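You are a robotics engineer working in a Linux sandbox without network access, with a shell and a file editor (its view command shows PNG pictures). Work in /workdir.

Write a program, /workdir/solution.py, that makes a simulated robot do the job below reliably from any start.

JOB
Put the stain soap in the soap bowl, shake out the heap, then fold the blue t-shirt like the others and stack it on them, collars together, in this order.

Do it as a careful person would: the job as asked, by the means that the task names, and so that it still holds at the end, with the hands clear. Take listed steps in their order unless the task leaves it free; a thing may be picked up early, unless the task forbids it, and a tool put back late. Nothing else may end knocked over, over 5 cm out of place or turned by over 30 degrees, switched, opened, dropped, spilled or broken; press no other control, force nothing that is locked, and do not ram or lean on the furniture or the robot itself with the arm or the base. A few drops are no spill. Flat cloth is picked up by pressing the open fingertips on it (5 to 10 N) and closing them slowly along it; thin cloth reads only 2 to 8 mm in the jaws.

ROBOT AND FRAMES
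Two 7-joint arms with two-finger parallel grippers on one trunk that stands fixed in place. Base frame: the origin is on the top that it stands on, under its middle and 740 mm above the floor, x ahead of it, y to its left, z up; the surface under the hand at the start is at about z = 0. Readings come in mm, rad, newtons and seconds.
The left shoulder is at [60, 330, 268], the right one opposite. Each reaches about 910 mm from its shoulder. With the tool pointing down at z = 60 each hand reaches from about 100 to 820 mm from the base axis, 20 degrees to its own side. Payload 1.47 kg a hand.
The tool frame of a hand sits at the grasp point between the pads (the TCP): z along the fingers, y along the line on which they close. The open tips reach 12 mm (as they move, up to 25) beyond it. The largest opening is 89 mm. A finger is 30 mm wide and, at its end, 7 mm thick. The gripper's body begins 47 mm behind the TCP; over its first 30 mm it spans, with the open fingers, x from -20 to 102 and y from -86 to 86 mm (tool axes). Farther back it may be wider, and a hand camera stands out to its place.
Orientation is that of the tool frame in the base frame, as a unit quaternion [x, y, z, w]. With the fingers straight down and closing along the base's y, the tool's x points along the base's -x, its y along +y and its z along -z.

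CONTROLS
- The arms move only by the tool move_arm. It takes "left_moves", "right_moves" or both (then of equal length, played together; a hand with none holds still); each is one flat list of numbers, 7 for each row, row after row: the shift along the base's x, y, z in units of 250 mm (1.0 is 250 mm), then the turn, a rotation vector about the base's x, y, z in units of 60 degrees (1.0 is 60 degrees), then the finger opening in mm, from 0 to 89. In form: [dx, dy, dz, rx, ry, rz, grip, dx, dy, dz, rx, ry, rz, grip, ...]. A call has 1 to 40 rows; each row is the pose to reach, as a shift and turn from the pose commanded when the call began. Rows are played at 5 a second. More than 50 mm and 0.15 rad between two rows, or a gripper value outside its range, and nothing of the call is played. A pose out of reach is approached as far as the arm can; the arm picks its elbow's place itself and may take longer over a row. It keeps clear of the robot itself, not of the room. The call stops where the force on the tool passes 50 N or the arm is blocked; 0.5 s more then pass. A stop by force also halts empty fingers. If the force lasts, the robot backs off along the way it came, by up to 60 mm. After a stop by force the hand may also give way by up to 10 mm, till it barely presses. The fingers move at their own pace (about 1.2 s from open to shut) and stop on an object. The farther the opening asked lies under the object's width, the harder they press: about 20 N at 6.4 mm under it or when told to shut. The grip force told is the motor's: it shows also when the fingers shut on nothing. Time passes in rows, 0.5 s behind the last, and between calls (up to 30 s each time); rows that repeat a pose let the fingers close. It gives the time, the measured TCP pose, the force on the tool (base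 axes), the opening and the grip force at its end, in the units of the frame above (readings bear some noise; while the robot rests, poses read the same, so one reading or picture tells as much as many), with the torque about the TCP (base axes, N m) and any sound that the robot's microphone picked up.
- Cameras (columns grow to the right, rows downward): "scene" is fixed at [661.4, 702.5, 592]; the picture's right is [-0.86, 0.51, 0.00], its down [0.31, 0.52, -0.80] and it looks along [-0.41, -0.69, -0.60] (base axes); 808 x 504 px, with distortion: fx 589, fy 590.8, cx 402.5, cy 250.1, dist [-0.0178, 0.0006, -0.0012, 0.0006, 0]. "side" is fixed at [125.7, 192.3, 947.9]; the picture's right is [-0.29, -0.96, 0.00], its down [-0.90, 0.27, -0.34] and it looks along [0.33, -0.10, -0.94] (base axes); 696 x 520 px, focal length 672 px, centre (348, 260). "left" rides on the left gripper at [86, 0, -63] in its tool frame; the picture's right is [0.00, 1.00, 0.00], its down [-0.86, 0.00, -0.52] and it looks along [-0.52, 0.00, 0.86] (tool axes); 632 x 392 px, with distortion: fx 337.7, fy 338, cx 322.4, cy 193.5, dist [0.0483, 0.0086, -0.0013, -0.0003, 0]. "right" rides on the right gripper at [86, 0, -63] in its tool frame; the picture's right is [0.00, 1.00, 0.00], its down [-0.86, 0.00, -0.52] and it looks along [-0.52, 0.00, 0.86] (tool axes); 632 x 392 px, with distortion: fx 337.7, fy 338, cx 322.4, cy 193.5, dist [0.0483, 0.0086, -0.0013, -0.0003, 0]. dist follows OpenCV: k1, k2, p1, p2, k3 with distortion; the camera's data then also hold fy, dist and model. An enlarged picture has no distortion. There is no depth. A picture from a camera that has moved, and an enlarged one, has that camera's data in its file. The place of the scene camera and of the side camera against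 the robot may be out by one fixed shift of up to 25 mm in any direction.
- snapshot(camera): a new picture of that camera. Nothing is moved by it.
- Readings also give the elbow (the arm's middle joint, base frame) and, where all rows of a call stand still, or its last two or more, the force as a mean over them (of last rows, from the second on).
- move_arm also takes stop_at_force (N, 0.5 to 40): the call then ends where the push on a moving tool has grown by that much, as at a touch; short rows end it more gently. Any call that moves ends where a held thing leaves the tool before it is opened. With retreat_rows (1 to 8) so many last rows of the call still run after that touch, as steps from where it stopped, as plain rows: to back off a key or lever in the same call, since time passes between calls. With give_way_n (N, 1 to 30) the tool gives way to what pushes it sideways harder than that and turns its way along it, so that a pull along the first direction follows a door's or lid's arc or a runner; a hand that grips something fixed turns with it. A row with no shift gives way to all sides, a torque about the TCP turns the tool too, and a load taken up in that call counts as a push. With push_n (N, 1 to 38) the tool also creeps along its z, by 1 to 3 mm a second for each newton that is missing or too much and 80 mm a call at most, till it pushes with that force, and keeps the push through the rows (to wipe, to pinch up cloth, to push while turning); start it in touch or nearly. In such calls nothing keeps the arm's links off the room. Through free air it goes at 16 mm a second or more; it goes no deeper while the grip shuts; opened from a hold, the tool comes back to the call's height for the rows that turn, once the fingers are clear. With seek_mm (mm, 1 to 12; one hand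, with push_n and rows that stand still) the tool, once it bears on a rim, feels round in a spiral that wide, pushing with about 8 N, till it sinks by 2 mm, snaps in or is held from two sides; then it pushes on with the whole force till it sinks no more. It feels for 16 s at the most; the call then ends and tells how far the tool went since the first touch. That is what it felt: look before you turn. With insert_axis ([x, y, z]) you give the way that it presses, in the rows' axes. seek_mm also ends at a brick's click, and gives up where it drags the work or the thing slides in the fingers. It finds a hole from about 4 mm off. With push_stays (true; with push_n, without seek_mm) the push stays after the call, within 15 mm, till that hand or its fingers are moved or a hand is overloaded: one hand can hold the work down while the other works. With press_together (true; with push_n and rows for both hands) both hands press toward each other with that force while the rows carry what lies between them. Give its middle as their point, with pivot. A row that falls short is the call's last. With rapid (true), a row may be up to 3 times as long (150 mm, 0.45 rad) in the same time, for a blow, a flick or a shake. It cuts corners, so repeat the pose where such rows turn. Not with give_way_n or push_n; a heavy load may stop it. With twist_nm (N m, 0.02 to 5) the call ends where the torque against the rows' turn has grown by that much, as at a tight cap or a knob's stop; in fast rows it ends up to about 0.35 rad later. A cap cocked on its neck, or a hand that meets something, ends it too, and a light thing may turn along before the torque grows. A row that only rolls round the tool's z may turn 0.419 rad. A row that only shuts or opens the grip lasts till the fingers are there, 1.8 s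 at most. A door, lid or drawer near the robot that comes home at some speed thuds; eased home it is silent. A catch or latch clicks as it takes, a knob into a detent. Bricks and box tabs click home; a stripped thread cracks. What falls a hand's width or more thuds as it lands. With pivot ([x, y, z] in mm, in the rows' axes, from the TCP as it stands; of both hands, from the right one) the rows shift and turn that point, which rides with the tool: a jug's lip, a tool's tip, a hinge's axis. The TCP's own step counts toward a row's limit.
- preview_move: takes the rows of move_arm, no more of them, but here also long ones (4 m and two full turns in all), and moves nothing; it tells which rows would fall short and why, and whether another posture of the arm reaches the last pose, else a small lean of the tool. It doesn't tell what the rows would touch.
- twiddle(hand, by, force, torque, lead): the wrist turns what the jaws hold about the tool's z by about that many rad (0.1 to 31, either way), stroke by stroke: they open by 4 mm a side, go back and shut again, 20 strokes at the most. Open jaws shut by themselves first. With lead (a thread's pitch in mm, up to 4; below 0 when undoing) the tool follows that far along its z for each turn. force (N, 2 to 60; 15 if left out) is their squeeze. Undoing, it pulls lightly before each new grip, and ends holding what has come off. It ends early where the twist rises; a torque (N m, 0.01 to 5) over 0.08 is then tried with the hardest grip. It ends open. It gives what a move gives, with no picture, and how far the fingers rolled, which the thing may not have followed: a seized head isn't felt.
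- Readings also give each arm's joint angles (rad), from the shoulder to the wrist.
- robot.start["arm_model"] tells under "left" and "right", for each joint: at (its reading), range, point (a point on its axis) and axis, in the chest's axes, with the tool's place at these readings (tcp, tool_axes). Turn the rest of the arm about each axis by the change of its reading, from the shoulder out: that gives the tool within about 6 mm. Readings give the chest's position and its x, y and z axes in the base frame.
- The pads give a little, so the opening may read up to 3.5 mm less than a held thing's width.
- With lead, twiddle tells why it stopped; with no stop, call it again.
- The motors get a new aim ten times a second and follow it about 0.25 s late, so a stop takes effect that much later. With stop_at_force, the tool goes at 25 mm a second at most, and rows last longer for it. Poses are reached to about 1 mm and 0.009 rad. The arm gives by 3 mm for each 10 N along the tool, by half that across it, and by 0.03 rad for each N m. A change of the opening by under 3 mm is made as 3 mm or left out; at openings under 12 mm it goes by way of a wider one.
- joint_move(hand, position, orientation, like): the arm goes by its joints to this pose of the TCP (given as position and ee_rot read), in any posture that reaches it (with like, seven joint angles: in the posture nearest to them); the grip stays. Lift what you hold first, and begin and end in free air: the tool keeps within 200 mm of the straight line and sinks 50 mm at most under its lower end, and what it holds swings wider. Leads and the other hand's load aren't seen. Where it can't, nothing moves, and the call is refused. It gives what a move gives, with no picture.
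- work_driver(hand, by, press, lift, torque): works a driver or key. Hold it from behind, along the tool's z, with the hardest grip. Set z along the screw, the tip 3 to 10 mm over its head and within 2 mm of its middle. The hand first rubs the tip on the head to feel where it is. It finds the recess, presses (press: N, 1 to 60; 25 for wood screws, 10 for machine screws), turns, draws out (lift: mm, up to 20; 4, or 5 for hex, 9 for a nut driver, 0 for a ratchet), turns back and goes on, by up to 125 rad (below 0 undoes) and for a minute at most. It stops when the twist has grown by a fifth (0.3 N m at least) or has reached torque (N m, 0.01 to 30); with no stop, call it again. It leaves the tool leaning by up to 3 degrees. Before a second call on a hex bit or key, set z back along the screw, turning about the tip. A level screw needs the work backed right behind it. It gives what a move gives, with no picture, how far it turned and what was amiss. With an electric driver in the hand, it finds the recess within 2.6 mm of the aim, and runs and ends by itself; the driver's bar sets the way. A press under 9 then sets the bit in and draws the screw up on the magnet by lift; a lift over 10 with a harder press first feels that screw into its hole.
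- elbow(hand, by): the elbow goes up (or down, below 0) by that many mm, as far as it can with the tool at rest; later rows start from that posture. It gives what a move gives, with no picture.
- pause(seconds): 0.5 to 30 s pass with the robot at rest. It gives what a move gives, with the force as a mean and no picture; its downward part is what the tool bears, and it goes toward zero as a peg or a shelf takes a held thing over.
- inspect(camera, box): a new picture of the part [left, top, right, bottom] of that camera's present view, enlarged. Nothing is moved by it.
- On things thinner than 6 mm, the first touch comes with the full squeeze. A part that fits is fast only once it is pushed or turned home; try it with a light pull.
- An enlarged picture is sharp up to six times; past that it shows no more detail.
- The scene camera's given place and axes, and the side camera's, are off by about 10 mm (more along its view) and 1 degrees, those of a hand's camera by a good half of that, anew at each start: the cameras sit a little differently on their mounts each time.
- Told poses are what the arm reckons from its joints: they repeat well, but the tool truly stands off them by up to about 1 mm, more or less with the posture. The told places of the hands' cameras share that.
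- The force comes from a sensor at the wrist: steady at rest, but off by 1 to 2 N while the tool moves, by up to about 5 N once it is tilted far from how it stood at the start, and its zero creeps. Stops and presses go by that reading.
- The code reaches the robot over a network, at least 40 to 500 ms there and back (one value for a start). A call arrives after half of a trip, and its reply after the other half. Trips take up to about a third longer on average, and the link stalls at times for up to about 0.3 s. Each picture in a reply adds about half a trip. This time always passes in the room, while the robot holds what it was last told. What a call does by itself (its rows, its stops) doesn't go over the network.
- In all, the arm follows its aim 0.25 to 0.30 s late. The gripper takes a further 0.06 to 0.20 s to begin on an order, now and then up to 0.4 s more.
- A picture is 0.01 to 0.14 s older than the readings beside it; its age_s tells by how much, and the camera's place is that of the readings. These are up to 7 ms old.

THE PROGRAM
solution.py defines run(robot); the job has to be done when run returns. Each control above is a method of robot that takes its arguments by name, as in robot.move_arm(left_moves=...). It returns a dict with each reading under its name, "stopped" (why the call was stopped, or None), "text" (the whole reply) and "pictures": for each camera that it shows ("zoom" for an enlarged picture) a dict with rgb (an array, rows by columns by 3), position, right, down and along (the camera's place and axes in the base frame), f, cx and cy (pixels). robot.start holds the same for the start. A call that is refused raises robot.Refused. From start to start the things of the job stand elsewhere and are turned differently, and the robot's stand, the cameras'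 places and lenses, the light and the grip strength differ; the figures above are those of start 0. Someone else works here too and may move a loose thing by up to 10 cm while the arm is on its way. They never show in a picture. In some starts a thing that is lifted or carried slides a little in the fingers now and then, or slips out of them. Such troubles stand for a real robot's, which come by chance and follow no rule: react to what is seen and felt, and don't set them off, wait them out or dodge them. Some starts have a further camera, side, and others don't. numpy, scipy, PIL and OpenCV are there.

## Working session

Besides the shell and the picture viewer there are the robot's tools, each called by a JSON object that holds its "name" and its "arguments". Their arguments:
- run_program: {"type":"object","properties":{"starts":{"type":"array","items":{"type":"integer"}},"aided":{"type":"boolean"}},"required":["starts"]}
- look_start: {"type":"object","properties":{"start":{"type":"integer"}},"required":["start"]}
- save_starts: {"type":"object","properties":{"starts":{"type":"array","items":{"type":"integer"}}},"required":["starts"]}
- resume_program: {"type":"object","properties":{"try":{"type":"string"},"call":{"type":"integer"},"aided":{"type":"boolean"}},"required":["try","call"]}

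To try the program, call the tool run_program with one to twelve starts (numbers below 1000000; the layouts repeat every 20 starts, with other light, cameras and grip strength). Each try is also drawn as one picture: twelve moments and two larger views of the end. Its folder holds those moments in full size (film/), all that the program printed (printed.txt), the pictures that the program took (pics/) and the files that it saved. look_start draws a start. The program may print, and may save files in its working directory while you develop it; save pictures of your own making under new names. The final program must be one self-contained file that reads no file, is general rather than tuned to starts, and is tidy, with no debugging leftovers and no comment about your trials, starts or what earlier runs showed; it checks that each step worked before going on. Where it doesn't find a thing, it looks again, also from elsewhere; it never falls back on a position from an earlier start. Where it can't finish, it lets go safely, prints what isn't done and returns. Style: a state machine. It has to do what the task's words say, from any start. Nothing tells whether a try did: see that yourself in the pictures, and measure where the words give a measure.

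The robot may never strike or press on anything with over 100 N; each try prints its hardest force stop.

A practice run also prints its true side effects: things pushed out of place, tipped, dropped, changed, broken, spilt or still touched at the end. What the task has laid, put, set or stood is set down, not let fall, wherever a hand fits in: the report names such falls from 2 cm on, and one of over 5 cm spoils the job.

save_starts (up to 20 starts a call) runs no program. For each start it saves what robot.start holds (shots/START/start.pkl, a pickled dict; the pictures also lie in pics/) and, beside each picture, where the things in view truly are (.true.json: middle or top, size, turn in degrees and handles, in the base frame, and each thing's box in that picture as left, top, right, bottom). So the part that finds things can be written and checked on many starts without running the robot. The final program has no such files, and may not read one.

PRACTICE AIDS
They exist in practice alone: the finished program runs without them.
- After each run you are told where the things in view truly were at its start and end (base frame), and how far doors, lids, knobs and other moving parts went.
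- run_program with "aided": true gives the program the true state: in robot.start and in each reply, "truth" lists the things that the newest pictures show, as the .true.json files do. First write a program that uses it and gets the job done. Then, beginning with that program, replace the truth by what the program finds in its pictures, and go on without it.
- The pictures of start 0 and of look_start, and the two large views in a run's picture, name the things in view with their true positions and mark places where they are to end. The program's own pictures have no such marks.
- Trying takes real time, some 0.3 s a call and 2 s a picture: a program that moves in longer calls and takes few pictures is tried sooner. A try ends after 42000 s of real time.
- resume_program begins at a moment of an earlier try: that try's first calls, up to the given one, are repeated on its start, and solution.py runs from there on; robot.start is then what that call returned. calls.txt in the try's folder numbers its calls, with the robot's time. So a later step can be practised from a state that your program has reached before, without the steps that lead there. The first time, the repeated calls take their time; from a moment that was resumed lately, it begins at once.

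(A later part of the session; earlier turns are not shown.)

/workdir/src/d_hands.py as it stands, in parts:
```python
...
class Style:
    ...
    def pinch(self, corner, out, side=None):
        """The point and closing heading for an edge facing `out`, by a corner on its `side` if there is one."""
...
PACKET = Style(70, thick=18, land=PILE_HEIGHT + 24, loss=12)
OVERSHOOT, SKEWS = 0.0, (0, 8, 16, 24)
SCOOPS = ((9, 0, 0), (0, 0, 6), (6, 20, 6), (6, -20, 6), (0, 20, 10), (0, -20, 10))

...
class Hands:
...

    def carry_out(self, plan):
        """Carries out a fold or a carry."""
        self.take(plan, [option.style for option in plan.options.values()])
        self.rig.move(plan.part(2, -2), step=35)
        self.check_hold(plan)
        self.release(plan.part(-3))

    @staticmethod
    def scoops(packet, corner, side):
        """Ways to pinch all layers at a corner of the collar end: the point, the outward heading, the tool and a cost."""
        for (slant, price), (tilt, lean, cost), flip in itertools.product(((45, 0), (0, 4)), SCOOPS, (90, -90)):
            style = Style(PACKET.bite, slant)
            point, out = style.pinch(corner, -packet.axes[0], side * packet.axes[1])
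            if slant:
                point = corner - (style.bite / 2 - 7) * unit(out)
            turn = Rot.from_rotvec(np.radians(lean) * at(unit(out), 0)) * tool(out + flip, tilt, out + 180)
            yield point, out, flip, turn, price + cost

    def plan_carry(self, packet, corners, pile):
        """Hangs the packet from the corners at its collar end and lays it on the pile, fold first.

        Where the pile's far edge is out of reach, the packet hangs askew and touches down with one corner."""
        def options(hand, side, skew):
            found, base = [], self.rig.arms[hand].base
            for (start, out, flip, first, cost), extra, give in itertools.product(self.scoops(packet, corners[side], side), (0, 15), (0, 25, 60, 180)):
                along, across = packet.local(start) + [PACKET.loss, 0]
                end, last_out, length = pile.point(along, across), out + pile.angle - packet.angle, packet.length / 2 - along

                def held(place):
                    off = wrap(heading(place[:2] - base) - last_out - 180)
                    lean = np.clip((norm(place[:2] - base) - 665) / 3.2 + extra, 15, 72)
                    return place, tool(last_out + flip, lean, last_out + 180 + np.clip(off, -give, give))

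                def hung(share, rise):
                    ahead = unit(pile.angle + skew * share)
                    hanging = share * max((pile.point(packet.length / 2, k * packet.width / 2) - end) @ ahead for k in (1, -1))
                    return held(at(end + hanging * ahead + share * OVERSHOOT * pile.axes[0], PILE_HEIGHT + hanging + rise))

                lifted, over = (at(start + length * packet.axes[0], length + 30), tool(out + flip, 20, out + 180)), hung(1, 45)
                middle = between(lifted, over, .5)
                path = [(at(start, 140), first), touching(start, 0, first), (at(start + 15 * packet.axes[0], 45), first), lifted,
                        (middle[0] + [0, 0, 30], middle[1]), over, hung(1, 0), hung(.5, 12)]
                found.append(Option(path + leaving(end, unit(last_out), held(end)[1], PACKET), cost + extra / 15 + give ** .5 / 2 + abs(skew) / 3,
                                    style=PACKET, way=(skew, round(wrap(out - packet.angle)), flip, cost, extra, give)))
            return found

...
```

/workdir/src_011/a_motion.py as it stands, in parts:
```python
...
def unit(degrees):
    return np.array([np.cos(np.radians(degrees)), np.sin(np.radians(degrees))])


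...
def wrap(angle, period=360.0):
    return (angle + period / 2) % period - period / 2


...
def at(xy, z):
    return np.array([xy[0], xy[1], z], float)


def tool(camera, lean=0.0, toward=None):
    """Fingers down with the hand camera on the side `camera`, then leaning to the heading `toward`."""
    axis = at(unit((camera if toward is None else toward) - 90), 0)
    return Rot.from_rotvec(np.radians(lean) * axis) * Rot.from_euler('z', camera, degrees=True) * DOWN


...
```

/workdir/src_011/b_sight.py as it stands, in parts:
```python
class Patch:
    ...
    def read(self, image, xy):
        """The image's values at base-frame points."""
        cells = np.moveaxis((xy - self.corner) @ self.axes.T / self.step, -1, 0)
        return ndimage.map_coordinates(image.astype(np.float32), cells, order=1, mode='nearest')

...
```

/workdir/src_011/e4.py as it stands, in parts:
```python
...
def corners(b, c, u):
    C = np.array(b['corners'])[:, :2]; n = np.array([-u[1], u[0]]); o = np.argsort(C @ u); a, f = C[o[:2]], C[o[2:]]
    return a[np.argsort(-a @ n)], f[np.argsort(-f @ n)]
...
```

```bash
cd /workdir; cat src/dev_log.py src/dev_resume.py src/x1.py src/v011.py; cat dev/lib.py dev/xs.py dev/sheet_looks.py dev/packs.py dev/t_carry.py dev/t_sol.py; cat /tmp/tx.py
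```

```text
# ---- development only
import os, time, traceback, json, pickle
START = int(os.getcwd().split('start')[-1].split('_')[0]) if '_start' in os.getcwd() else int(os.environ.get('START', 0))
LOG = open('log.txt', 'a') if '_start' in os.getcwd() else None
T0 = time.time(); EV = []; CAP = 6000
def log(*a): print(*a, file=LOG, flush=True)
def r0(v): return np.round(np.array(v, float)).astype(int).tolist()
def event(kind, **kw):
    EV.append(dict(kind=kind, **kw))
    if LOG: pickle.dump(EV, open('events.pkl', 'wb'))
def box(b): return b and [round(float(v), 1) for v in (*b.centre, b.angle, b.length, b.width)]
class Spy:
    def __init__(s, robot):
        s.r = robot; s.start = s.last = robot.start; s.Refused = robot.Refused; s.n = 0; s.truth = {}; s.note(robot.start); s.state = s.tag = ''
    def note(s, L):
        for t in L.get('truth') or []: s.truth[t['name']] = t
    def __getattr__(s, name):
        def call(**kw):
            t = time.time(); s.n += 1
            try: L = getattr(s.r, name)(**kw)
            except s.Refused as e: log(' ', s.n, name, 'REFUSED', e); raise
            s.note(L); head = '  %d %s t %.1f real %.0f' % (s.n, name, L.get('time_s', 0), time.time() - t)
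            if name in ('snapshot', 'inspect'):
                b = [x for x in L.get('truth') or [] if 'blue' in x['name']]; cam = kw['camera']; p = L['pictures'][cam]
                if LOG:
                    cv2.imwrite('v%03d.png' % s.n, np.ascontiguousarray(p['rgb'][..., ::-1]))
                    log(head, cam, s.tag, {k: (b[0].get(k) if k in ('lies_open', 'top_z') else r0(b[0].get(k, 0))) for k in ('own_corners', 'neck', 'lies_open', 'top_z')} if b else '')
                event('pic', n=s.n, camera=cam, state=s.state, tag=s.tag, opening=s.last.get(cam + '_opening'), data={k: v for k, v in p.items() if k != 'rgb'}, truth=L.get('truth'))
            else:
                s.last = L; hs = [h for h in HANDS if h + '_moves' in kw or kw.get('hand') == h] or HANDS
                n = len(kw.get(hs[0] + '_moves', [])) // 7
                odd = [l for l in L['text'].split('\n') if any(w in l for w in ('reach', 'meet', 'short', 'sound', 'thud'))]
                if LOG: log(head, n or '', {k: v for k, v in kw.items() if k in ('push_n', 'stop_at_force', 'rapid')} or '', *['%s %s %s %s' % (h[0].upper(), r0(L[h + '_position']), L[h + '_opening'], L[h + '_force']) for h in hs], L['stopped'] or '', odd or '', '| q', *[np.round(L[h + '_joint angles'], 1).tolist() for h in hs])
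            return L
        return call
    def thing(s, name): return [t for k, t in s.truth.items() if name in k][0]
    def extra(s, tag, *cameras):
        s.tag = tag
        for c in cameras: s.snapshot(camera=c)
        s.tag = ''
def hook(obj, name, before=None, after=None):
    f = getattr(obj, name)
    def g(*a, **k):
        if before: before(*a, **k)
        r = f(*a, **k)
        if after: after(r, *a, **k)
        return r
    g.__name__ = name; setattr(obj, name, g)
STATES = 'survey put_soap check_soap size_up shake_out lay_flat fold_side fold_half stack check_stack'.split()
def instrument(J, R):
    def enter(name):
        def f():
            R.state = name; log('STATE', name, 'n', R.n, 't', R.last.get('time_s'), 'real %.0f' % (time.time() - T0), time.strftime('%H:%M:%S'))
            if time.time() - T0 > CAP and name != 'check_stack': raise TimeoutError
        return f
    for name in STATES: hook(J, name, enter(name))
    def surveyed(r):
        e = J.eyes; event('calib', green=e.green, errors=e.errors, table=box(e.table), bowl=J.bowl, pile=box(J.pile), soap=box(J.soap))
        log('found bowl', J.bowl, 'soap', box(J.soap), 'pile', box(J.pile), 'table', box(e.table))
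    hook(J, 'survey', after=surveyed)
    hook(J, 'choose_spots', after=lambda r: (log('spot', box(J.spot), box(J.rough_spot)), event('spot', box=box(J.spot), rough=box(J.rough_spot))))
    hook(J, 'look', after=lambda c, *a, **k: event('look', n=R.n, state=R.state, frame=box(J.frame), z=a[0] if a else 4))
    hook(J, 'let_go', lambda: log('let_go'))
    def taking(plan, styles):
        log('take cost %.1f' % plan.cost, {h: (r0(o.path[1][0]), r0(heading(o.path[1][1].apply([1, 0, 0]))), r0(np.degrees(np.arccos(min(1, -o.path[1][1].apply([0, 0, 1])[2])))), '->', r0(o.path[-3][0]), getattr(o, 'edge', '')) for h, o in plan.options.items()})
        event('take', n=R.n, state=R.state, paths={h: [(p[0], p[1].as_quat()) for p in o.path] for h, o in plan.options.items()}, styles=[vars(s).copy() for s in styles], cost=plan.cost)
    hook(J.hands, 'take', taking)
    hook(J.hands, 'release', lambda ends: event('release', n=R.n, ends={h: [(p[0], p[1].as_quat()) for p in path] for h, path in ends.items()}))
def run(robot):
    R = Spy(robot); J = Job(R); instrument(J, R); vary(J, R)
    try: J.run()
    except TimeoutError: log('CAP'); print('cap')
    except Exception: log(traceback.format_exc()); print('crash')
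    log('END', R.last.get('time_s'), 'real %.0f' % (time.time() - T0))
def resumed(robot, d):
    """A Job with the calibration of an earlier try"""
    R = Spy(robot); n = int(d.split('start')[-1])
    R.start = R.last = {**pickle.load(open('/workdir/shots/%d/start.pkl' % (n % 20), 'rb')), **robot.start}
    J = Job(R); E = pickle.load(open('/workdir/runs/%s/events.pkl' % d, 'rb')); c = [e for e in E if e['kind'] == 'calib'][-1]; EV.append(c)
    B = lambda b: Box(b[:2], *b[2:]); s = [e for e in E if e['kind'] == 'spot'][-1]
    J.eyes.green, J.eyes.errors, J.eyes.table, J.bowl, J.pile, J.soap_done = c['green'], c['errors'], B(c['table']), c['bowl'], B(c['pile']), True
    J.spot, J.rough_spot = B(s['box']), B(s['rough']); J.frame = J.spot; J.shirt_at = J.spot.point(200, 0); instrument(J, R)
    return J, R
def stepwise(J, R, stops):
    """Splits carry_out for pictures"""
    def carry_out(plan):
        H = J.hands; log('ways', {h: getattr(o, 'way', None) for h, o in plan.options.items()})
        H.take(plan, [o.style for o in plan.options.values()]); R.extra('pinch', *plan.hands); first = 2
        for k in stops:
            J.rig.move(plan.part(first, k + 1), step=35); first = k + 1; R.extra('at%d' % k, 'scene', *plan.hands)
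        J.rig.move(plan.part(first, -2), step=35); R.extra('held', *plan.hands); H.release(plan.part(-3))
    J.hands.carry_out = carry_out
def run(robot):
    try: experiment(robot)
    except Exception: log(traceback.format_exc()); print('crash')
    log('END real %.0f' % (time.time() - T0))
def experiment(robot):
    J, R = resumed(robot, '011_start63'); stepwise(J, R, (3, 5))
    R.state = 'stack'; cloth = J.cloth = Cloth(J.eyes.shoot('right' if J.rig.pose['right'][0][2] > J.rig.pose['left'][0][2] else 'left'), J.eyes.table, 20)
    packet = square_up(cloth.patch, cloth.mask, J.frame.angle)
    corners = {side: cloth.corner(packet, -packet.length / 2, side * packet.width / 2) for side in (1, -1)}
    log(box(packet), corners); plan = J.hands.plan_carry(packet, corners, J.pile)
    J.hands.carry_out(plan); J.frame, J.shirt_at = J.pile, J.pile.centre; J.check_stack()
HV = [dict(), dict(follow=0), dict(bite=32), dict(slant=90)]
FV = [({}, {}), (dict(bite=30, loss=10), dict(bite=30, loss=25)), (dict(slant=90, loss=3), dict(slant=90, loss=20)), (dict(trail=40), dict(trail=40)), (dict(follow=0), dict(follow=0))]
AV = [dict(), dict(slant=0, loss=20), dict(slant=90, loss=5), dict(bite=32, loss=10), dict(slant=0, bite=32, loss=14), dict(slant=0, trail=40, loss=20)]
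#        hem flap half tow-height tow-bite
V = {62: (0, 0, 0, 110, 65), 72: (2, 1, 3, 70, 65), 60: (1, 2, 1, 70, 65), 61: (3, 3, 2, 150, 65), 76: (0, 4, 4, 110, 50), 78: (2, 0, 5, 150, 50),
     63: (1, 0, 0, 70, 50), 69: (3, 1, 1, 110, 65), 64: (0, 2, 2, 150, 65), 67: (2, 3, 3, 70, 65), 75: (0, 1, 4, 110, 50), 73: (3, 2, 5, 110, 65)}
def vary(J, R):
    global TOW_HEIGHT, CAP
    h, f, a, TOW_HEIGHT, TOW.bite = V.get(START, V[62]); CAP = 7500
    vars(HEM_LAY).update(HV[h]); vars(FLAP_HEM).update(FV[f][0]); vars(FLAP_SLEEVE).update(FV[f][1]); vars(HALF).update(AV[a])
    log('variant', HV[h], FV[f], AV[a], TOW_HEIGHT, TOW.bite)
    hook(J.hands, 'release', lambda ends: R.extra('held', 'scene', *ends) if LOG else None)
    def last(r):
        R.tag = 'end'; J.eyes.above(J.pile.centre, 330); R.tag = ''
    hook(J, 'check_stack', after=last)
import sys,time,json,glob,os,re,pickle; sys.path.insert(0,'/workdir/tools')
from pic import load
for _f in ('a_motion','b_sight','c_cloth','d_hands','e_job'):
    if os.path.exists(f'/workdir/src/{_f}.py'): exec(compile(open(f'/workdir/src/{_f}.py').read(),_f+'.py','exec'))
def r0(v,k=0): return np.round(np.array(v,float),k).tolist() if k else np.round(np.array(v,float)).astype(int).tolist()
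def handpics(d): return [f for f in sorted(glob.glob(d+'/pics/*.png')) if 'left' in f or 'right' in f]
def mk(f,op=89): return View('left' if 'left' in f else 'right',load(f),op)
class Run:
    def __init__(s,d,sl=slice(2,10)):
        s.d=d; s.V=[mk(f) for f in handpics(d)[sl]]
        s.green={h:np.median(np.concatenate([v.table_tones() for v in s.V if v.hand==h]),0) for h in HANDS}
        for v in s.V: v.balance(s.green[v.hand])
        c=d+'/mount.pkl'
        if not os.path.exists(c): pickle.dump(mount_errors(s.V),open(c,'wb'))
        s.err=pickle.load(open(c,'rb'))
        for v in s.V: v.mount(s.err[v.hand])
        s.table=find_table(s.V)
    def view(s,f,op=89):
        if isinstance(f,int): f=glob.glob(s.d+'/pics/%03d_*.png'%f)[0]
        v=mk(f,op); v.balance(s.green[v.hand]); v.mount(s.err[v.hand]); return v
def show(patch,img): return np.ascontiguousarray(img[::-1,::-1])
def px(patch,xy):
    c=(np.array(xy)-patch.corner)@patch.axes.T/patch.step; return np.stack([patch.shape[1]-1-c[...,1],patch.shape[0]-1-c[...,0]],-1).round().astype(np.int32)
def sheet(I,cols,out):
    H=max(i.shape[0] for i in I); W=max(i.shape[1] for i in I); I=[np.pad(i,((0,H-i.shape[0]),(0,W-i.shape[1]),(0,0))) for i in I]
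    I=I+[I[0]*0]*(-len(I)%cols); cv2.imwrite(out,np.vstack([np.hstack(I[i:i+cols]) for i in range(0,len(I),cols)])[...,::-1])
def label(im,t,y=16): cv2.putText(im,t,(4,y),0,.5,(0,0,0),3); cv2.putText(im,t,(4,y),0,.5,(255,255,255),1); return im
def drawbox(im,patch,b,col=(255,255,0)): cv2.polylines(im,[px(patch,[b.point(a*b.length/2,c*b.width/2) for a,c in((1,1),(1,-1),(-1,-1),(-1,1))])],True,col,1)
def looks(d):
    fs=sorted(glob.glob(d+'/pics/*.png')); out=[]
    for i,f in enumerate(fs):
        if 'scene' in f and i>4 and 'scene' not in fs[i-1] and fs[i-1][-8:]==fs[i-2][-8:] and json.load(open(fs[i-2][:-3]+'json'))['position'][2]>550: out.append(fs[i-2])
    return out
def pic(v,c,half,s,z=4,ang=0,outline=True):
    q=Patch((c.points.min(0)+c.points.max(0))/2,half,s,ang); im=show(q,v.onto(q,z,v.rgb))
    if outline: cv2.polylines(im,[px(q,c.outline)],True,(255,255,0),1)
    return q,im
class Try:
    """A run with the events.pkl layer"""
    def __init__(s,d):
        if not os.path.isdir(d): d=sorted(glob.glob('/workdir/runs/*_start%s'%d))[-1]
        s.d=d; s.name=d.split('start')[-1]; s.E=pickle.load(open(d+'/events.pkl','rb')); c=[e for e in s.E if e['kind']=='calib'][-1]
        s.green,s.err,s.table,s.bowl,s.pile=c['green'],c['errors'],B_(c['table']),c['bowl'],B_(c['pile'])
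        s.pics={e['n']:e for e in s.E if e['kind']=='pic'}; s.looks=[e for e in s.E if e['kind']=='look']; s.takes=[e for e in s.E if e['kind']=='take']
    def rgb(s,n): return cv2.imread(s.d+'/v%03d.png'%n)[...,::-1].copy()
    def view(s,n):
        e=s.pics[n]; v=View(e['camera'],dict(e['data'],rgb=s.rgb(n)),e['opening']); v.balance(s.green[v.hand]); v.mount(s.err[v.hand]); return v
    def tagged(s,t): return [n for n,e in s.pics.items() if e['tag']==t]
    def truth(s,n,name='blue'): return next((t for t in s.pics[n]['truth'] or [] if name in t['name']),None)
def B_(b): return b and Box(b[:2],*b[2:])
def batch(*k): return [Try(d) for a in k for d in sorted(glob.glob('/workdir/runs/%03d_start*'%a),key=lambda d:int(d.split('start')[-1])) if os.path.exists(d+'/events.pkl')]
class R0:
    class Refused(Exception): pass
    def __init__(s,i): s.start=pickle.load(open(f'/workdir/shots/{i}/start.pkl','rb'))
def job_of(T):
    J=Job(R0(int(T.name)%20)); J.bowl,J.pile,J.eyes.table=T.bowl,T.pile,T.table; return J
def explain(J,plan):
    paths={h:o.path for h,o in plan.options.items()}; n=len(next(iter(paths.values()))); B={}
    for h,p in paths.items():
        arm=J.rig.arms[h]; q0,st,b=arm.follow([p],[4]*(n-1)); B[h]=b[0]; print(h,'strain',r0(st,1),'own',r0(plan.options[h].cost,1),getattr(plan.options[h],'way',''))
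        q=q0
        for k in range(n):
            for sh in ((1,) if k==0 else (.25,.5,.75,1)):
                P=p[0] if k==0 else between(p[k-1],p[k],sh); q,e=arm.inverse(q,tcp_of(P)[None],P[1].as_matrix()[None],6)
            print('   ',k,r0(p[k][0]),r0(q[0],2),r0(e,3),r0(arm.follow([p[:k+1]],[4]*k)[1],1))
    if len(B)==2:
        a,b=B['left'],B['right']; d=norm(a[:,:,None,:3]-b[:,None,:,:3])-a[:,:,None,3]-b[:,None,:,3]
        print('gap',[(r0(x.min()),*map(int,np.unravel_index(x.argmin(),x.shape))) for x in d[::4]])
exec(open('/workdir/dev/lib.py').read())
T=Try(sorted(glob.glob('/workdir/runs/%03d_*'%int(sys.argv[1])))[0]); I=[]
for n,e in T.pics.items():
    if e['tag']: I.append(label(cv2.resize(T.rgb(n),(505,315)),'%d %s %s'%(n,e['tag'],e['camera'])))
for e in T.looks:
    if e['state']=='check_stack':
        v=T.view(e['n']); q=Patch(T.pile.centre,(157,252),1.,T.pile.angle); im=show(q,v.onto(q,55,v.rgb)); drawbox(im,q,T.pile); I.append(im); t=T.truth(e['n'])
        print('corners',r0(T.pile.local(np.array(t['own_corners'])[:,:2])),'neck',r0(T.pile.local(np.array(t['neck'][:2]))),'top',t['top_z'])
sheet(I,4,'/workdir/view/a.png')
exec(open('/workdir/dev/lib.py').read())
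def strip(T,half=330,s=2.6,skip=1):
    I=[]
    for e in T.looks[skip:]:
        v=T.view(e['n'])
        try: c=Cloth(v,T.table,e['z'])
        except Trouble: continue
        q,im=pic(v,c,half,s,e['z'],outline=False); I.append(label(im,'%s %d %s'%(T.name,e['n'],e['state'])))
    return I
if __name__=='__main__':
    I=[]; cols=int(sys.argv[1])
    for a in sys.argv[2:]:
        J=strip(Try(a)); I+=J+[J[0]*0]*(-len(J)%cols)
    sheet(I,cols,'/workdir/view/a.png')
exec(open('/workdir/dev/lib.py').read())
I=[]
for a in sys.argv[1:]:
    T=Try(a); e=[e for e in T.looks if e['state']=='stack']
    if not e: continue
    e=e[0]; v=T.view(e['n']); c=Cloth(v,T.table,12); b=square_up(c.patch,c.mask,e['frame'][2])
    q=Patch(b.centre,(160,150),.7,b.angle); im=show(q,v.onto(q,12,v.rgb)); drawbox(im,q,b); t=T.truth(e['n'])
    print(a,r0([b.length,b.width]),'out',r0(b.outside(c.outline).max()),'corners',r0(b.local(np.array(t['own_corners'])[:,:2])),'neck',r0(b.local(np.array(t['neck'][:2]))),'top',t['top_z'],'size',t.get('size'))
    I.append(label(im,'%s %dx%d'%(a,b.length,b.width)))
n=[n for n,e in T.pics.items() if e['state']=='stack'][0]; v=T.view(n); q=Patch(T.pile.centre,(160,150),.7,T.pile.angle); im=show(q,v.onto(q,35,v.rgb)); drawbox(im,q,T.pile); I.append(label(im,'pile %dx%d'%(T.pile.length,T.pile.width)))
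print(T.truth(n,'red'),T.truth(n,'yellow'))
sheet(I,5,'/workdir/view/a.png')
exec(open('/workdir/dev/lib.py').read())
for T in sorted(batch(9,10),key=lambda T:int(T.name)%20):
    i=int(T.name)%20
    if str(i) not in sys.argv[1:]: continue
    J=job_of(T); P=Box((310,-20),0,236,215) if i not in(2,12) else Box((410,-90),90,236,215); t=time.time()
    p=J.hands.plan_carry(P,{s:P.point(-115,s*100) for s in(1,-1)},T.pile)
    print(i,'%.0fs'%(time.time()-t),r0([*T.pile.centre,T.pile.angle]),'cost',r0(p.cost),{h[0]:(o.way,r0(o.path[6][0])) for h,o in p.options.items()},flush=True)
import os,sys; os.chdir('/workdir'); n=int(sys.argv[1]); os.environ['START']=str(n)
exec(open('/workdir/dev/lib.py').read()); exec(open('/workdir/tools/fake3.py').read())
G={'__name__':'solution'}; exec(compile(open('solution.py').read(),'solution.py','exec'),G); R=Fake3(n); G['run'](R)
B=Box.around(R.pts); print('FAKE END',n,r0(R.pile.local(B.centre)),r0([B.length,B.width]))
import os,sys; os.chdir('/workdir'); n=int(sys.argv[1]); os.environ['START']=str(n)
exec(open('/workdir/dev/lib.py').read()); exec(open('/workdir/tools/fake3.py').read())
G={'__name__':'solution'}; exec(compile(open('solution.py').read(),'solution.py','exec'),G); R=Fake3(n)
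R.set_poly([(0,105),(236,105),(236,-105),(0,-105)],Box((195,-100),8,0,0)); R.stage='packet'; R.motif=np.zeros(len(R.pts),bool)
R.joint_move(hand='right',position=[250,-150,500],orientation=tool(0,31).as_quat().tolist(),like=[.5,-.3,0,2,0,1.5,0]); R.start={**R.start,**R.rep()}
G['run'](R)
```

```bash
cd /workdir; python dev/xs.py 12; cat runs/012_*/log.txt | cut -c1-220
```

```text
corners [[-114, -53], [103, -102], [27, 63], [48, -54]] neck [-115, -14] top 113.0
  1 snapshot t 0.0 real 2 right  {'own_corners': [[182, -142, 13], [194, -102, 12], [314, -57, 23], [345, -109, 5]], 'neck': [186, -96, 18], 'lies_open': 0.29, 'top_z': 43.0}
[292.6, -85.4, 6.7, 232.9, 222.6] {1: array([188.88540965,   9.28581147]), -1: array([ 189.14096521, -201.23641075])}
ways {'left': (8, 135, 90, 0, 0, 25), 'right': (8, -135, 90, 10, 0, 0)}
take cost 33.5 {'left': ([211, -8, 1], -128, 9, '->', [452, -432, 80], ''), 'right': ([206, -179, 4], -38, 20, '->', [445, -603, 68], '')}
  2 joint_move t 293.3 real 19   R [326, -390, 404] 88.8 [-0.3, 0.2, -0.5]   | q [-0.2, -0.8, -0.0, 2.2, 0.0, 1.5, -0.0]
  3 move_arm t 295.1 real 8 1  L [326, 389, 404] 69.6 [-0.1, 0.0, -0.5] R [326, -389, 404] 70.0 [-0.4, 0.1, -0.5]   | q [-0.2, -0.8, -0.0, 2.2, 0.0, 1.5, -0.0] [-0.2, -0.8, -0.0, 2.2, 0.0, 1.5, -0.0]
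  4 joint_move t 297.7 real 11   L [208, -6, 164] 69.6 [0.0, 0.2, -0.1]   | q [1.2, -0.3, 0.0, 2.6, -0.1, 0.7, -1.0]
  5 joint_move t 299.8 real 8   R [213, -184, 162] 69.6 [0.0, -0.2, 0.6]   | q [0.4, -0.8, 0.0, 2.9, 0.3, 1.2, 1.0]
  6 move_arm t 301.2 real 7 3  L [208, -6, 47] 69.6 [-0.2, -0.1, -0.3] R [213, -184, 49] 69.6 [0.0, -0.5, 0.4]   | q [1.1, -0.0, 0.1, 2.7, -0.2, 0.3, -0.9] [0.5, -0.4, 0.0, 3.0, 0.5, 0.7, 0.8]
  7 move_arm t 308.6 real 250 9 {'push_n': 7} L [212, -14, 31] 7.6 [1.3, -5.1, 7.9] R [211, -176, 33] 7.2 [1.2, 6.3, 6.7]   | q [1.1, 0.1, 0.0, 2.7, -0.3, 0.2, -0.8] [0.6, -0.3, 0.0, 3.0, 0.6, 0.6, 0.7]
  8 snapshot t 0.0 real 14 left pinch {'own_corners': [[172, -150, 14], [184, -102, 8], [293, -51, 24], [324, -104, 5]], 'neck': [178, -100, 13], 'lies_open': 0.26, 'top_z': 48.0}
  9 snapshot t 0.0 real 29 right pinch {'own_corners': [[172, -150, 14], [184, -102, 8], [293, -51, 24], [324, -104, 5]], 'neck': [178, -100, 13], 'lies_open': 0.26, 'top_z': 48.0}
  10 move_arm t 312.3 real 182 10  L [378, 19, 226] 6.8 [1.5, -9.7, 1.1] R [396, -161, 248] 6.8 [-2.2, 10.3, -1.8]   | q [0.9, -0.3, -0.2, 2.5, -0.1, 0.6, -1.3] [0.3, -0.5, 0.0, 2.6, 0.3, 0.8, 0.9]
  11 snapshot t 0.0 real 18 scene at3 {'own_corners': [[367, -137, 217], [365, -76, 209], [414, -30, 121], [414, -117, 118]], 'neck': [368, -80, 227], 'lies_open': 0.13, 'top_z': 253.0}
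  12 snapshot t 0.0 real 24 left at3 {'own_corners': [[367, -137, 217], [365, -76, 209], [414, -30, 121], [415, -117, 118]], 'neck': [368, -80, 227], 'lies_open': 0.13, 'top_z': 253.0}
  13 snapshot t 0.0 real 22 right at3 {'own_corners': [[367, -137, 217], [365, -76, 209], [416, -29, 122], [418, -117, 117]], 'neck': [368, -80, 227], 'lies_open': 0.14, 'top_z': 253.0}
  14 move_arm t 317.8 real 204 15  L [608, -368, 268] 4.8 [1.8, -6.6, 1.7] R [658, -551, 328] 6.8 [-2.5, 7.1, -2.3]   | q [0.9, 1.1, 0.0, 0.9, -0.0, -0.1, -1.3] [-0.2, 0.6, -0.4, 0.9, 0.5, 1.6, 0.1]
  15 snapshot t 0.0 real 11 scene at5 {'own_corners': [[627, -526, 298], [663, -604, 62], [616, -415, 160], [685, -538, 185]], 'neck': [621, -474, 297], 'lies_open': 0.15, 'top_z': 333.0}
  16 snapshot t 0.0 real 12 left at5 {'own_corners': [[627, -526, 298], [654, -609, 62], [614, -416, 161], [683, -538, 185]], 'neck': [621, -474, 297], 'lies_open': 0.15, 'top_z': 333.0}
  17 snapshot t 0.0 real 11 right at5 {'own_corners': [[627, -526, 298], [669, -596, 61], [611, -417, 162], [683, -538, 185]], 'neck': [621, -474, 297], 'lies_open': 0.15, 'top_z': 333.0}
  18 move_arm t 322.5 real 85 12  L [439, -411, 86] 4.8 [-0.2, -6.8, -0.8] R [439, -606, 86] 6.8 [0.0, 7.5, 0.8]   | q [1.1, 1.1, 0.0, 1.2, 0.1, -0.3, -1.2] [-0.2, 0.3, -0.5, 2.2, 0.6, 0.8, -0.4]
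  19 snapshot t 0.0 real 8 left held {'own_corners': [[411, -577, 53], [634, -602, 22], [540, -446, 55], [573, -560, 56]], 'neck': [421, -524, 78], 'lies_open': 0.3, 'top_z': 121.0}
  20 snapshot t 0.0 real 11 right held {'own_corners': [[411, -577, 53], [634, -602, 22], [540, -446, 55], [573, -560, 56]], 'neck': [421, -524, 78], 'lies_open': 0.3, 'top_z': 121.0}
  21 move_arm t 327.6 real 90 7  L [405, -378, 180] 30.0 [0.1, 0.3, -0.4] R [409, -646, 194] 31.6 [0.1, 0.6, 0.1]   | q [1.2, 0.8, -0.0, 1.6, 0.1, -0.3, -1.2] [-0.2, 0.1, -0.6, 2.1, 0.3, 1.1, -0.3]
STATE check_stack n 21 t 327.6 real 3895 15:44:37
  22 joint_move t 330.8 real 7   L [326, 390, 405] 30.0 [-0.3, 0.0, -0.5]   | q [-0.2, -0.8, -0.0, 2.2, 0.0, 1.5, -0.0]
  23 joint_move t 332.8 real 4   R [326, -388, 404] 31.6 [-0.9, 0.4, -0.5]   | q [-0.2, -0.8, -0.0, 2.2, 0.0, 1.5, -0.0]
  24 move_arm t 334.6 real 3 1  R [326, -389, 404] 88.8 [-0.2, 0.3, -0.3]   | q [-0.2, -0.8, -0.0, 2.2, 0.0, 1.5, -0.0]
  25 joint_move t 336.4 real 4   R [480, -516, 421] 88.8 [-0.2, 0.7, -0.5]   | q [-0.5, -0.4, -0.0, 2.0, 0.4, 1.1, -0.8]
  26 snapshot t 0.0 real 2 right  {'own_corners': [[413, -576, 42], [634, -602, 22], [541, -446, 54], [574, -560, 57]], 'neck': [408, -537, 43], 'lies_open': 0.32, 'top_z': 113.0}
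END real 3916
```

View /workdir/view/a.png

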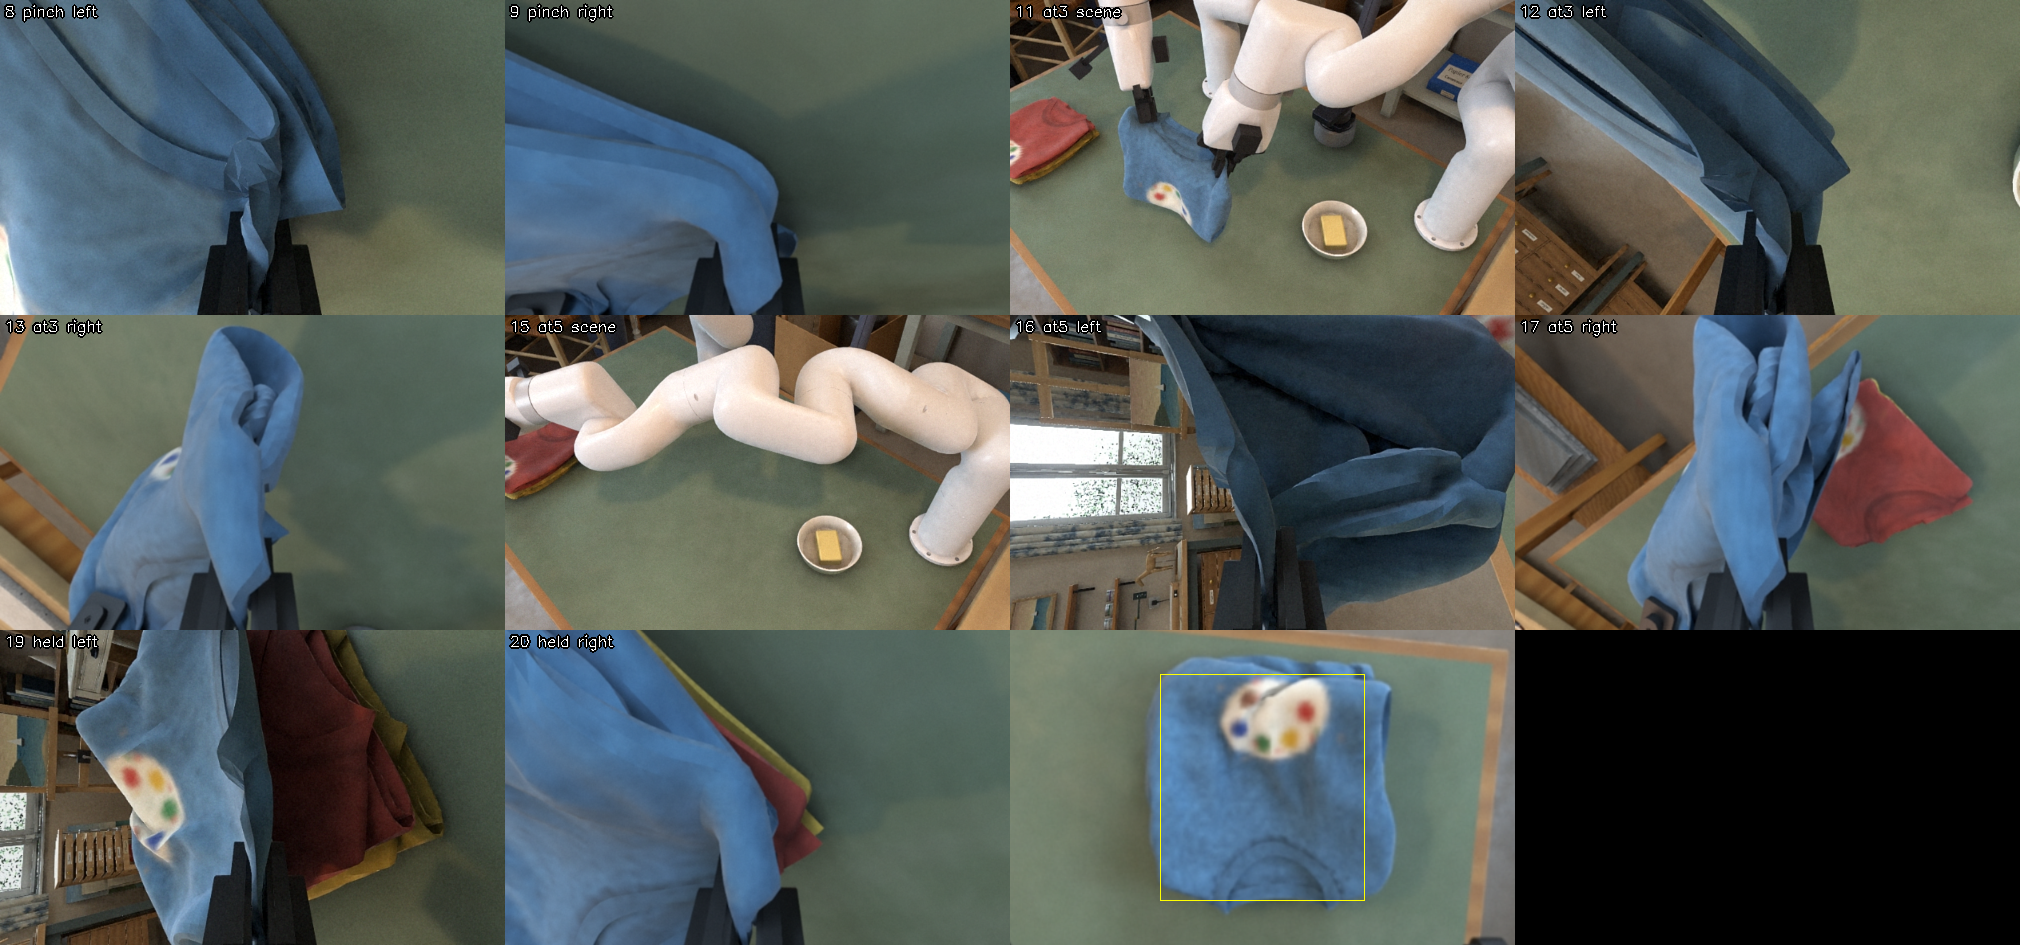

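```bash
cd /workdir; python - <<'E'
import re
s=open('src/d_hands.py').read()
a=s.index("    @staticmethod\n    def scoops"); b=s.index("    def plan_carry")
s=s[:a]+'''    @staticmethod
    def scoops(packet, edge):
        """Ways to pinch all layers at the collar end, the outer finger the lower: the point, the camera's side, the tool and a cost."""
        point, out = PACKET.pinch(edge, -packet.axes[0])
        for (tilt, lean, cost), flip in itertools.product(SCOOPS, (90, -90)):
            yield point, out, flip, Rot.from_rotvec(np.radians(lean) * at(unit(out), 0)) * tool(out + flip, tilt, out + 180), cost

'''+s[b:]
s=s.replace("self.scoops(packet, corners[side], side)","self.scoops(packet, corners[side])")
s=s.replace("SCOOPS = ((9, 0, 0), (0, 0, 6), (6, 20, 6), (6, -20, 6), (0, 20, 10), (0, -20, 10))","SCOOPS = [(tilt, lean, (12 - tilt) / 1.5 + abs(lean) / 4) for tilt in (12, 6, 0) for lean in (0, 15, -15)]")
s=s.replace("way=(skew, round(wrap(out - packet.angle)), flip, cost, extra, give)","way=(skew, flip, round(cost, 1), extra, give)")
open('src/d_hands.py','w').write(s)
E
sed -i 's/P.point(-115,s\*100)/P.point(-118,s*76)/' dev/t_carry.py; (python dev/t_carry.py 0 1 3 4 5 6 7 8 9 10 > /tmp/a.txt &  python dev/t_carry.py 11 13 14 15 16 17 18 19 2 12 > /tmp/b.txt; wait); cat /tmp/a.txt /tmp/b.txt
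```

```text
0 1s [482, -266, -11] cost 23 {'l': ((0, -90, 4.0, 0, 0), [613, -214, 237]), 'r': ((0, 90, 4.0, 0, 0), [584, -363, 237])}
1 1s [520, -167, -3] cost 65 {'l': ((0, 90, 0.0, 15, 0), [642, -97, 237]), 'r': ((0, 90, 4.0, 0, 0), [634, -249, 237])}
3 1s [521, -513, 6] cost 43 {'l': ((16, -90, 4.0, 0, 180), [619, -372, 238]), 'r': ((16, 90, 4.0, 0, 0), [673, -507, 280])}
4 1s [477, -320, -18] cost 26 {'l': ((0, -90, 4.0, 0, 0), [613, -285, 237]), 'r': ((0, 90, 4.0, 0, 0), [565, -429, 237])}
5 1s [492, -532, 23] cost 88 {'l': ((0, 90, 0.0, 0, 180), [571, -416, 237]), 'r': ((0, 90, 4.0, 0, 0), [630, -556, 237])}
6 1s [478, -395, -11] cost 70 {'l': ((0, 90, 0.0, 0, 25), [609, -343, 237]), 'r': ((0, 90, 4.0, 0, 0), [579, -493, 237])}
7 1s [431, -472, 20] cost 79 {'l': ((0, 90, 0.0, 0, 180), [516, -360, 237]), 'r': ((0, 90, 4.0, 0, 0), [567, -503, 237])}
8 1s [481, -516, -13] cost 92 {'l': ((24, 90, 0.0, 0, 60), [610, -388, 233]), 'r': ((24, 90, 4.0, 0, 0), [637, -524, 295])}
9 1s [479, -443, -18] cost 39 {'l': ((8, -90, 4.0, 0, 60), [624, -382, 239]), 'r': ((8, 90, 4.0, 0, 0), [597, -530, 261])}
10 1s [485, -384, 7] cost 67 {'l': ((0, 90, 0.0, 0, 25), [593, -295, 237]), 'r': ((0, 90, 4.0, 0, 0), [611, -445, 237])}
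2 1s [801, 226, 87] cost 111 {'l': ((24, 90, 4.0, 0, 180), [782, 381, 295]), 'r': ((24, 90, 0.0, 15, 25), [652, 331, 233])}
11 1s [513, -505, 11] cost 37 {'l': ((8, -90, 4.0, 0, 180), [608, -380, 239]), 'r': ((8, 90, 4.0, 0, 0), [658, -522, 261])}
12 1s [835, 186, 98] cost 111 {'l': ((16, 90, 4.0, 0, 180), [824, 337, 280]), 'r': ((16, 90, 0.0, 15, 25), [691, 278, 238])}
13 1s [476, -526, -6] cost 44 {'l': ((24, -90, 4.0, 0, 60), [590, -383, 233]), 'r': ((24, 90, 4.0, 0, 0), [632, -515, 295])}
14 1s [436, -477, -11] cost 76 {'l': ((8, 90, 0.0, 0, 25), [572, -398, 239]), 'r': ((8, 90, 4.0, 0, 0), [564, -549, 261])}
15 1s [508, -482, 14] cost 32 {'l': ((0, -90, 4.0, 0, 180), [603, -380, 237]), 'r': ((0, 90, 4.0, 0, 0), [641, -527, 237])}
16 1s [508, -198, -20] cost 20 {'l': ((0, -90, 4.0, 0, 0), [645, -168, 237]), 'r': ((0, 90, 4.0, 0, 0), [592, -311, 237])}
17 1s [510, -367, -15] cost 30 {'l': ((16, -90, 4.0, 0, 0), [652, -271, 238]), 'r': ((16, 90, 4.0, 0, 0), [653, -417, 280])}
18 1s [446, -241, 28] cost 68 {'l': ((0, 90, 0.0, 0, 60), [514, -118, 237]), 'r': ((0, 90, 4.0, 0, 0), [586, -252, 237])}
19 1s [509, -407, -14] cost 32 {'l': ((0, -90, 4.0, 0, 60), [642, -362, 237]), 'r': ((0, 90, 4.0, 0, 0), [605, -509, 237])}
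```

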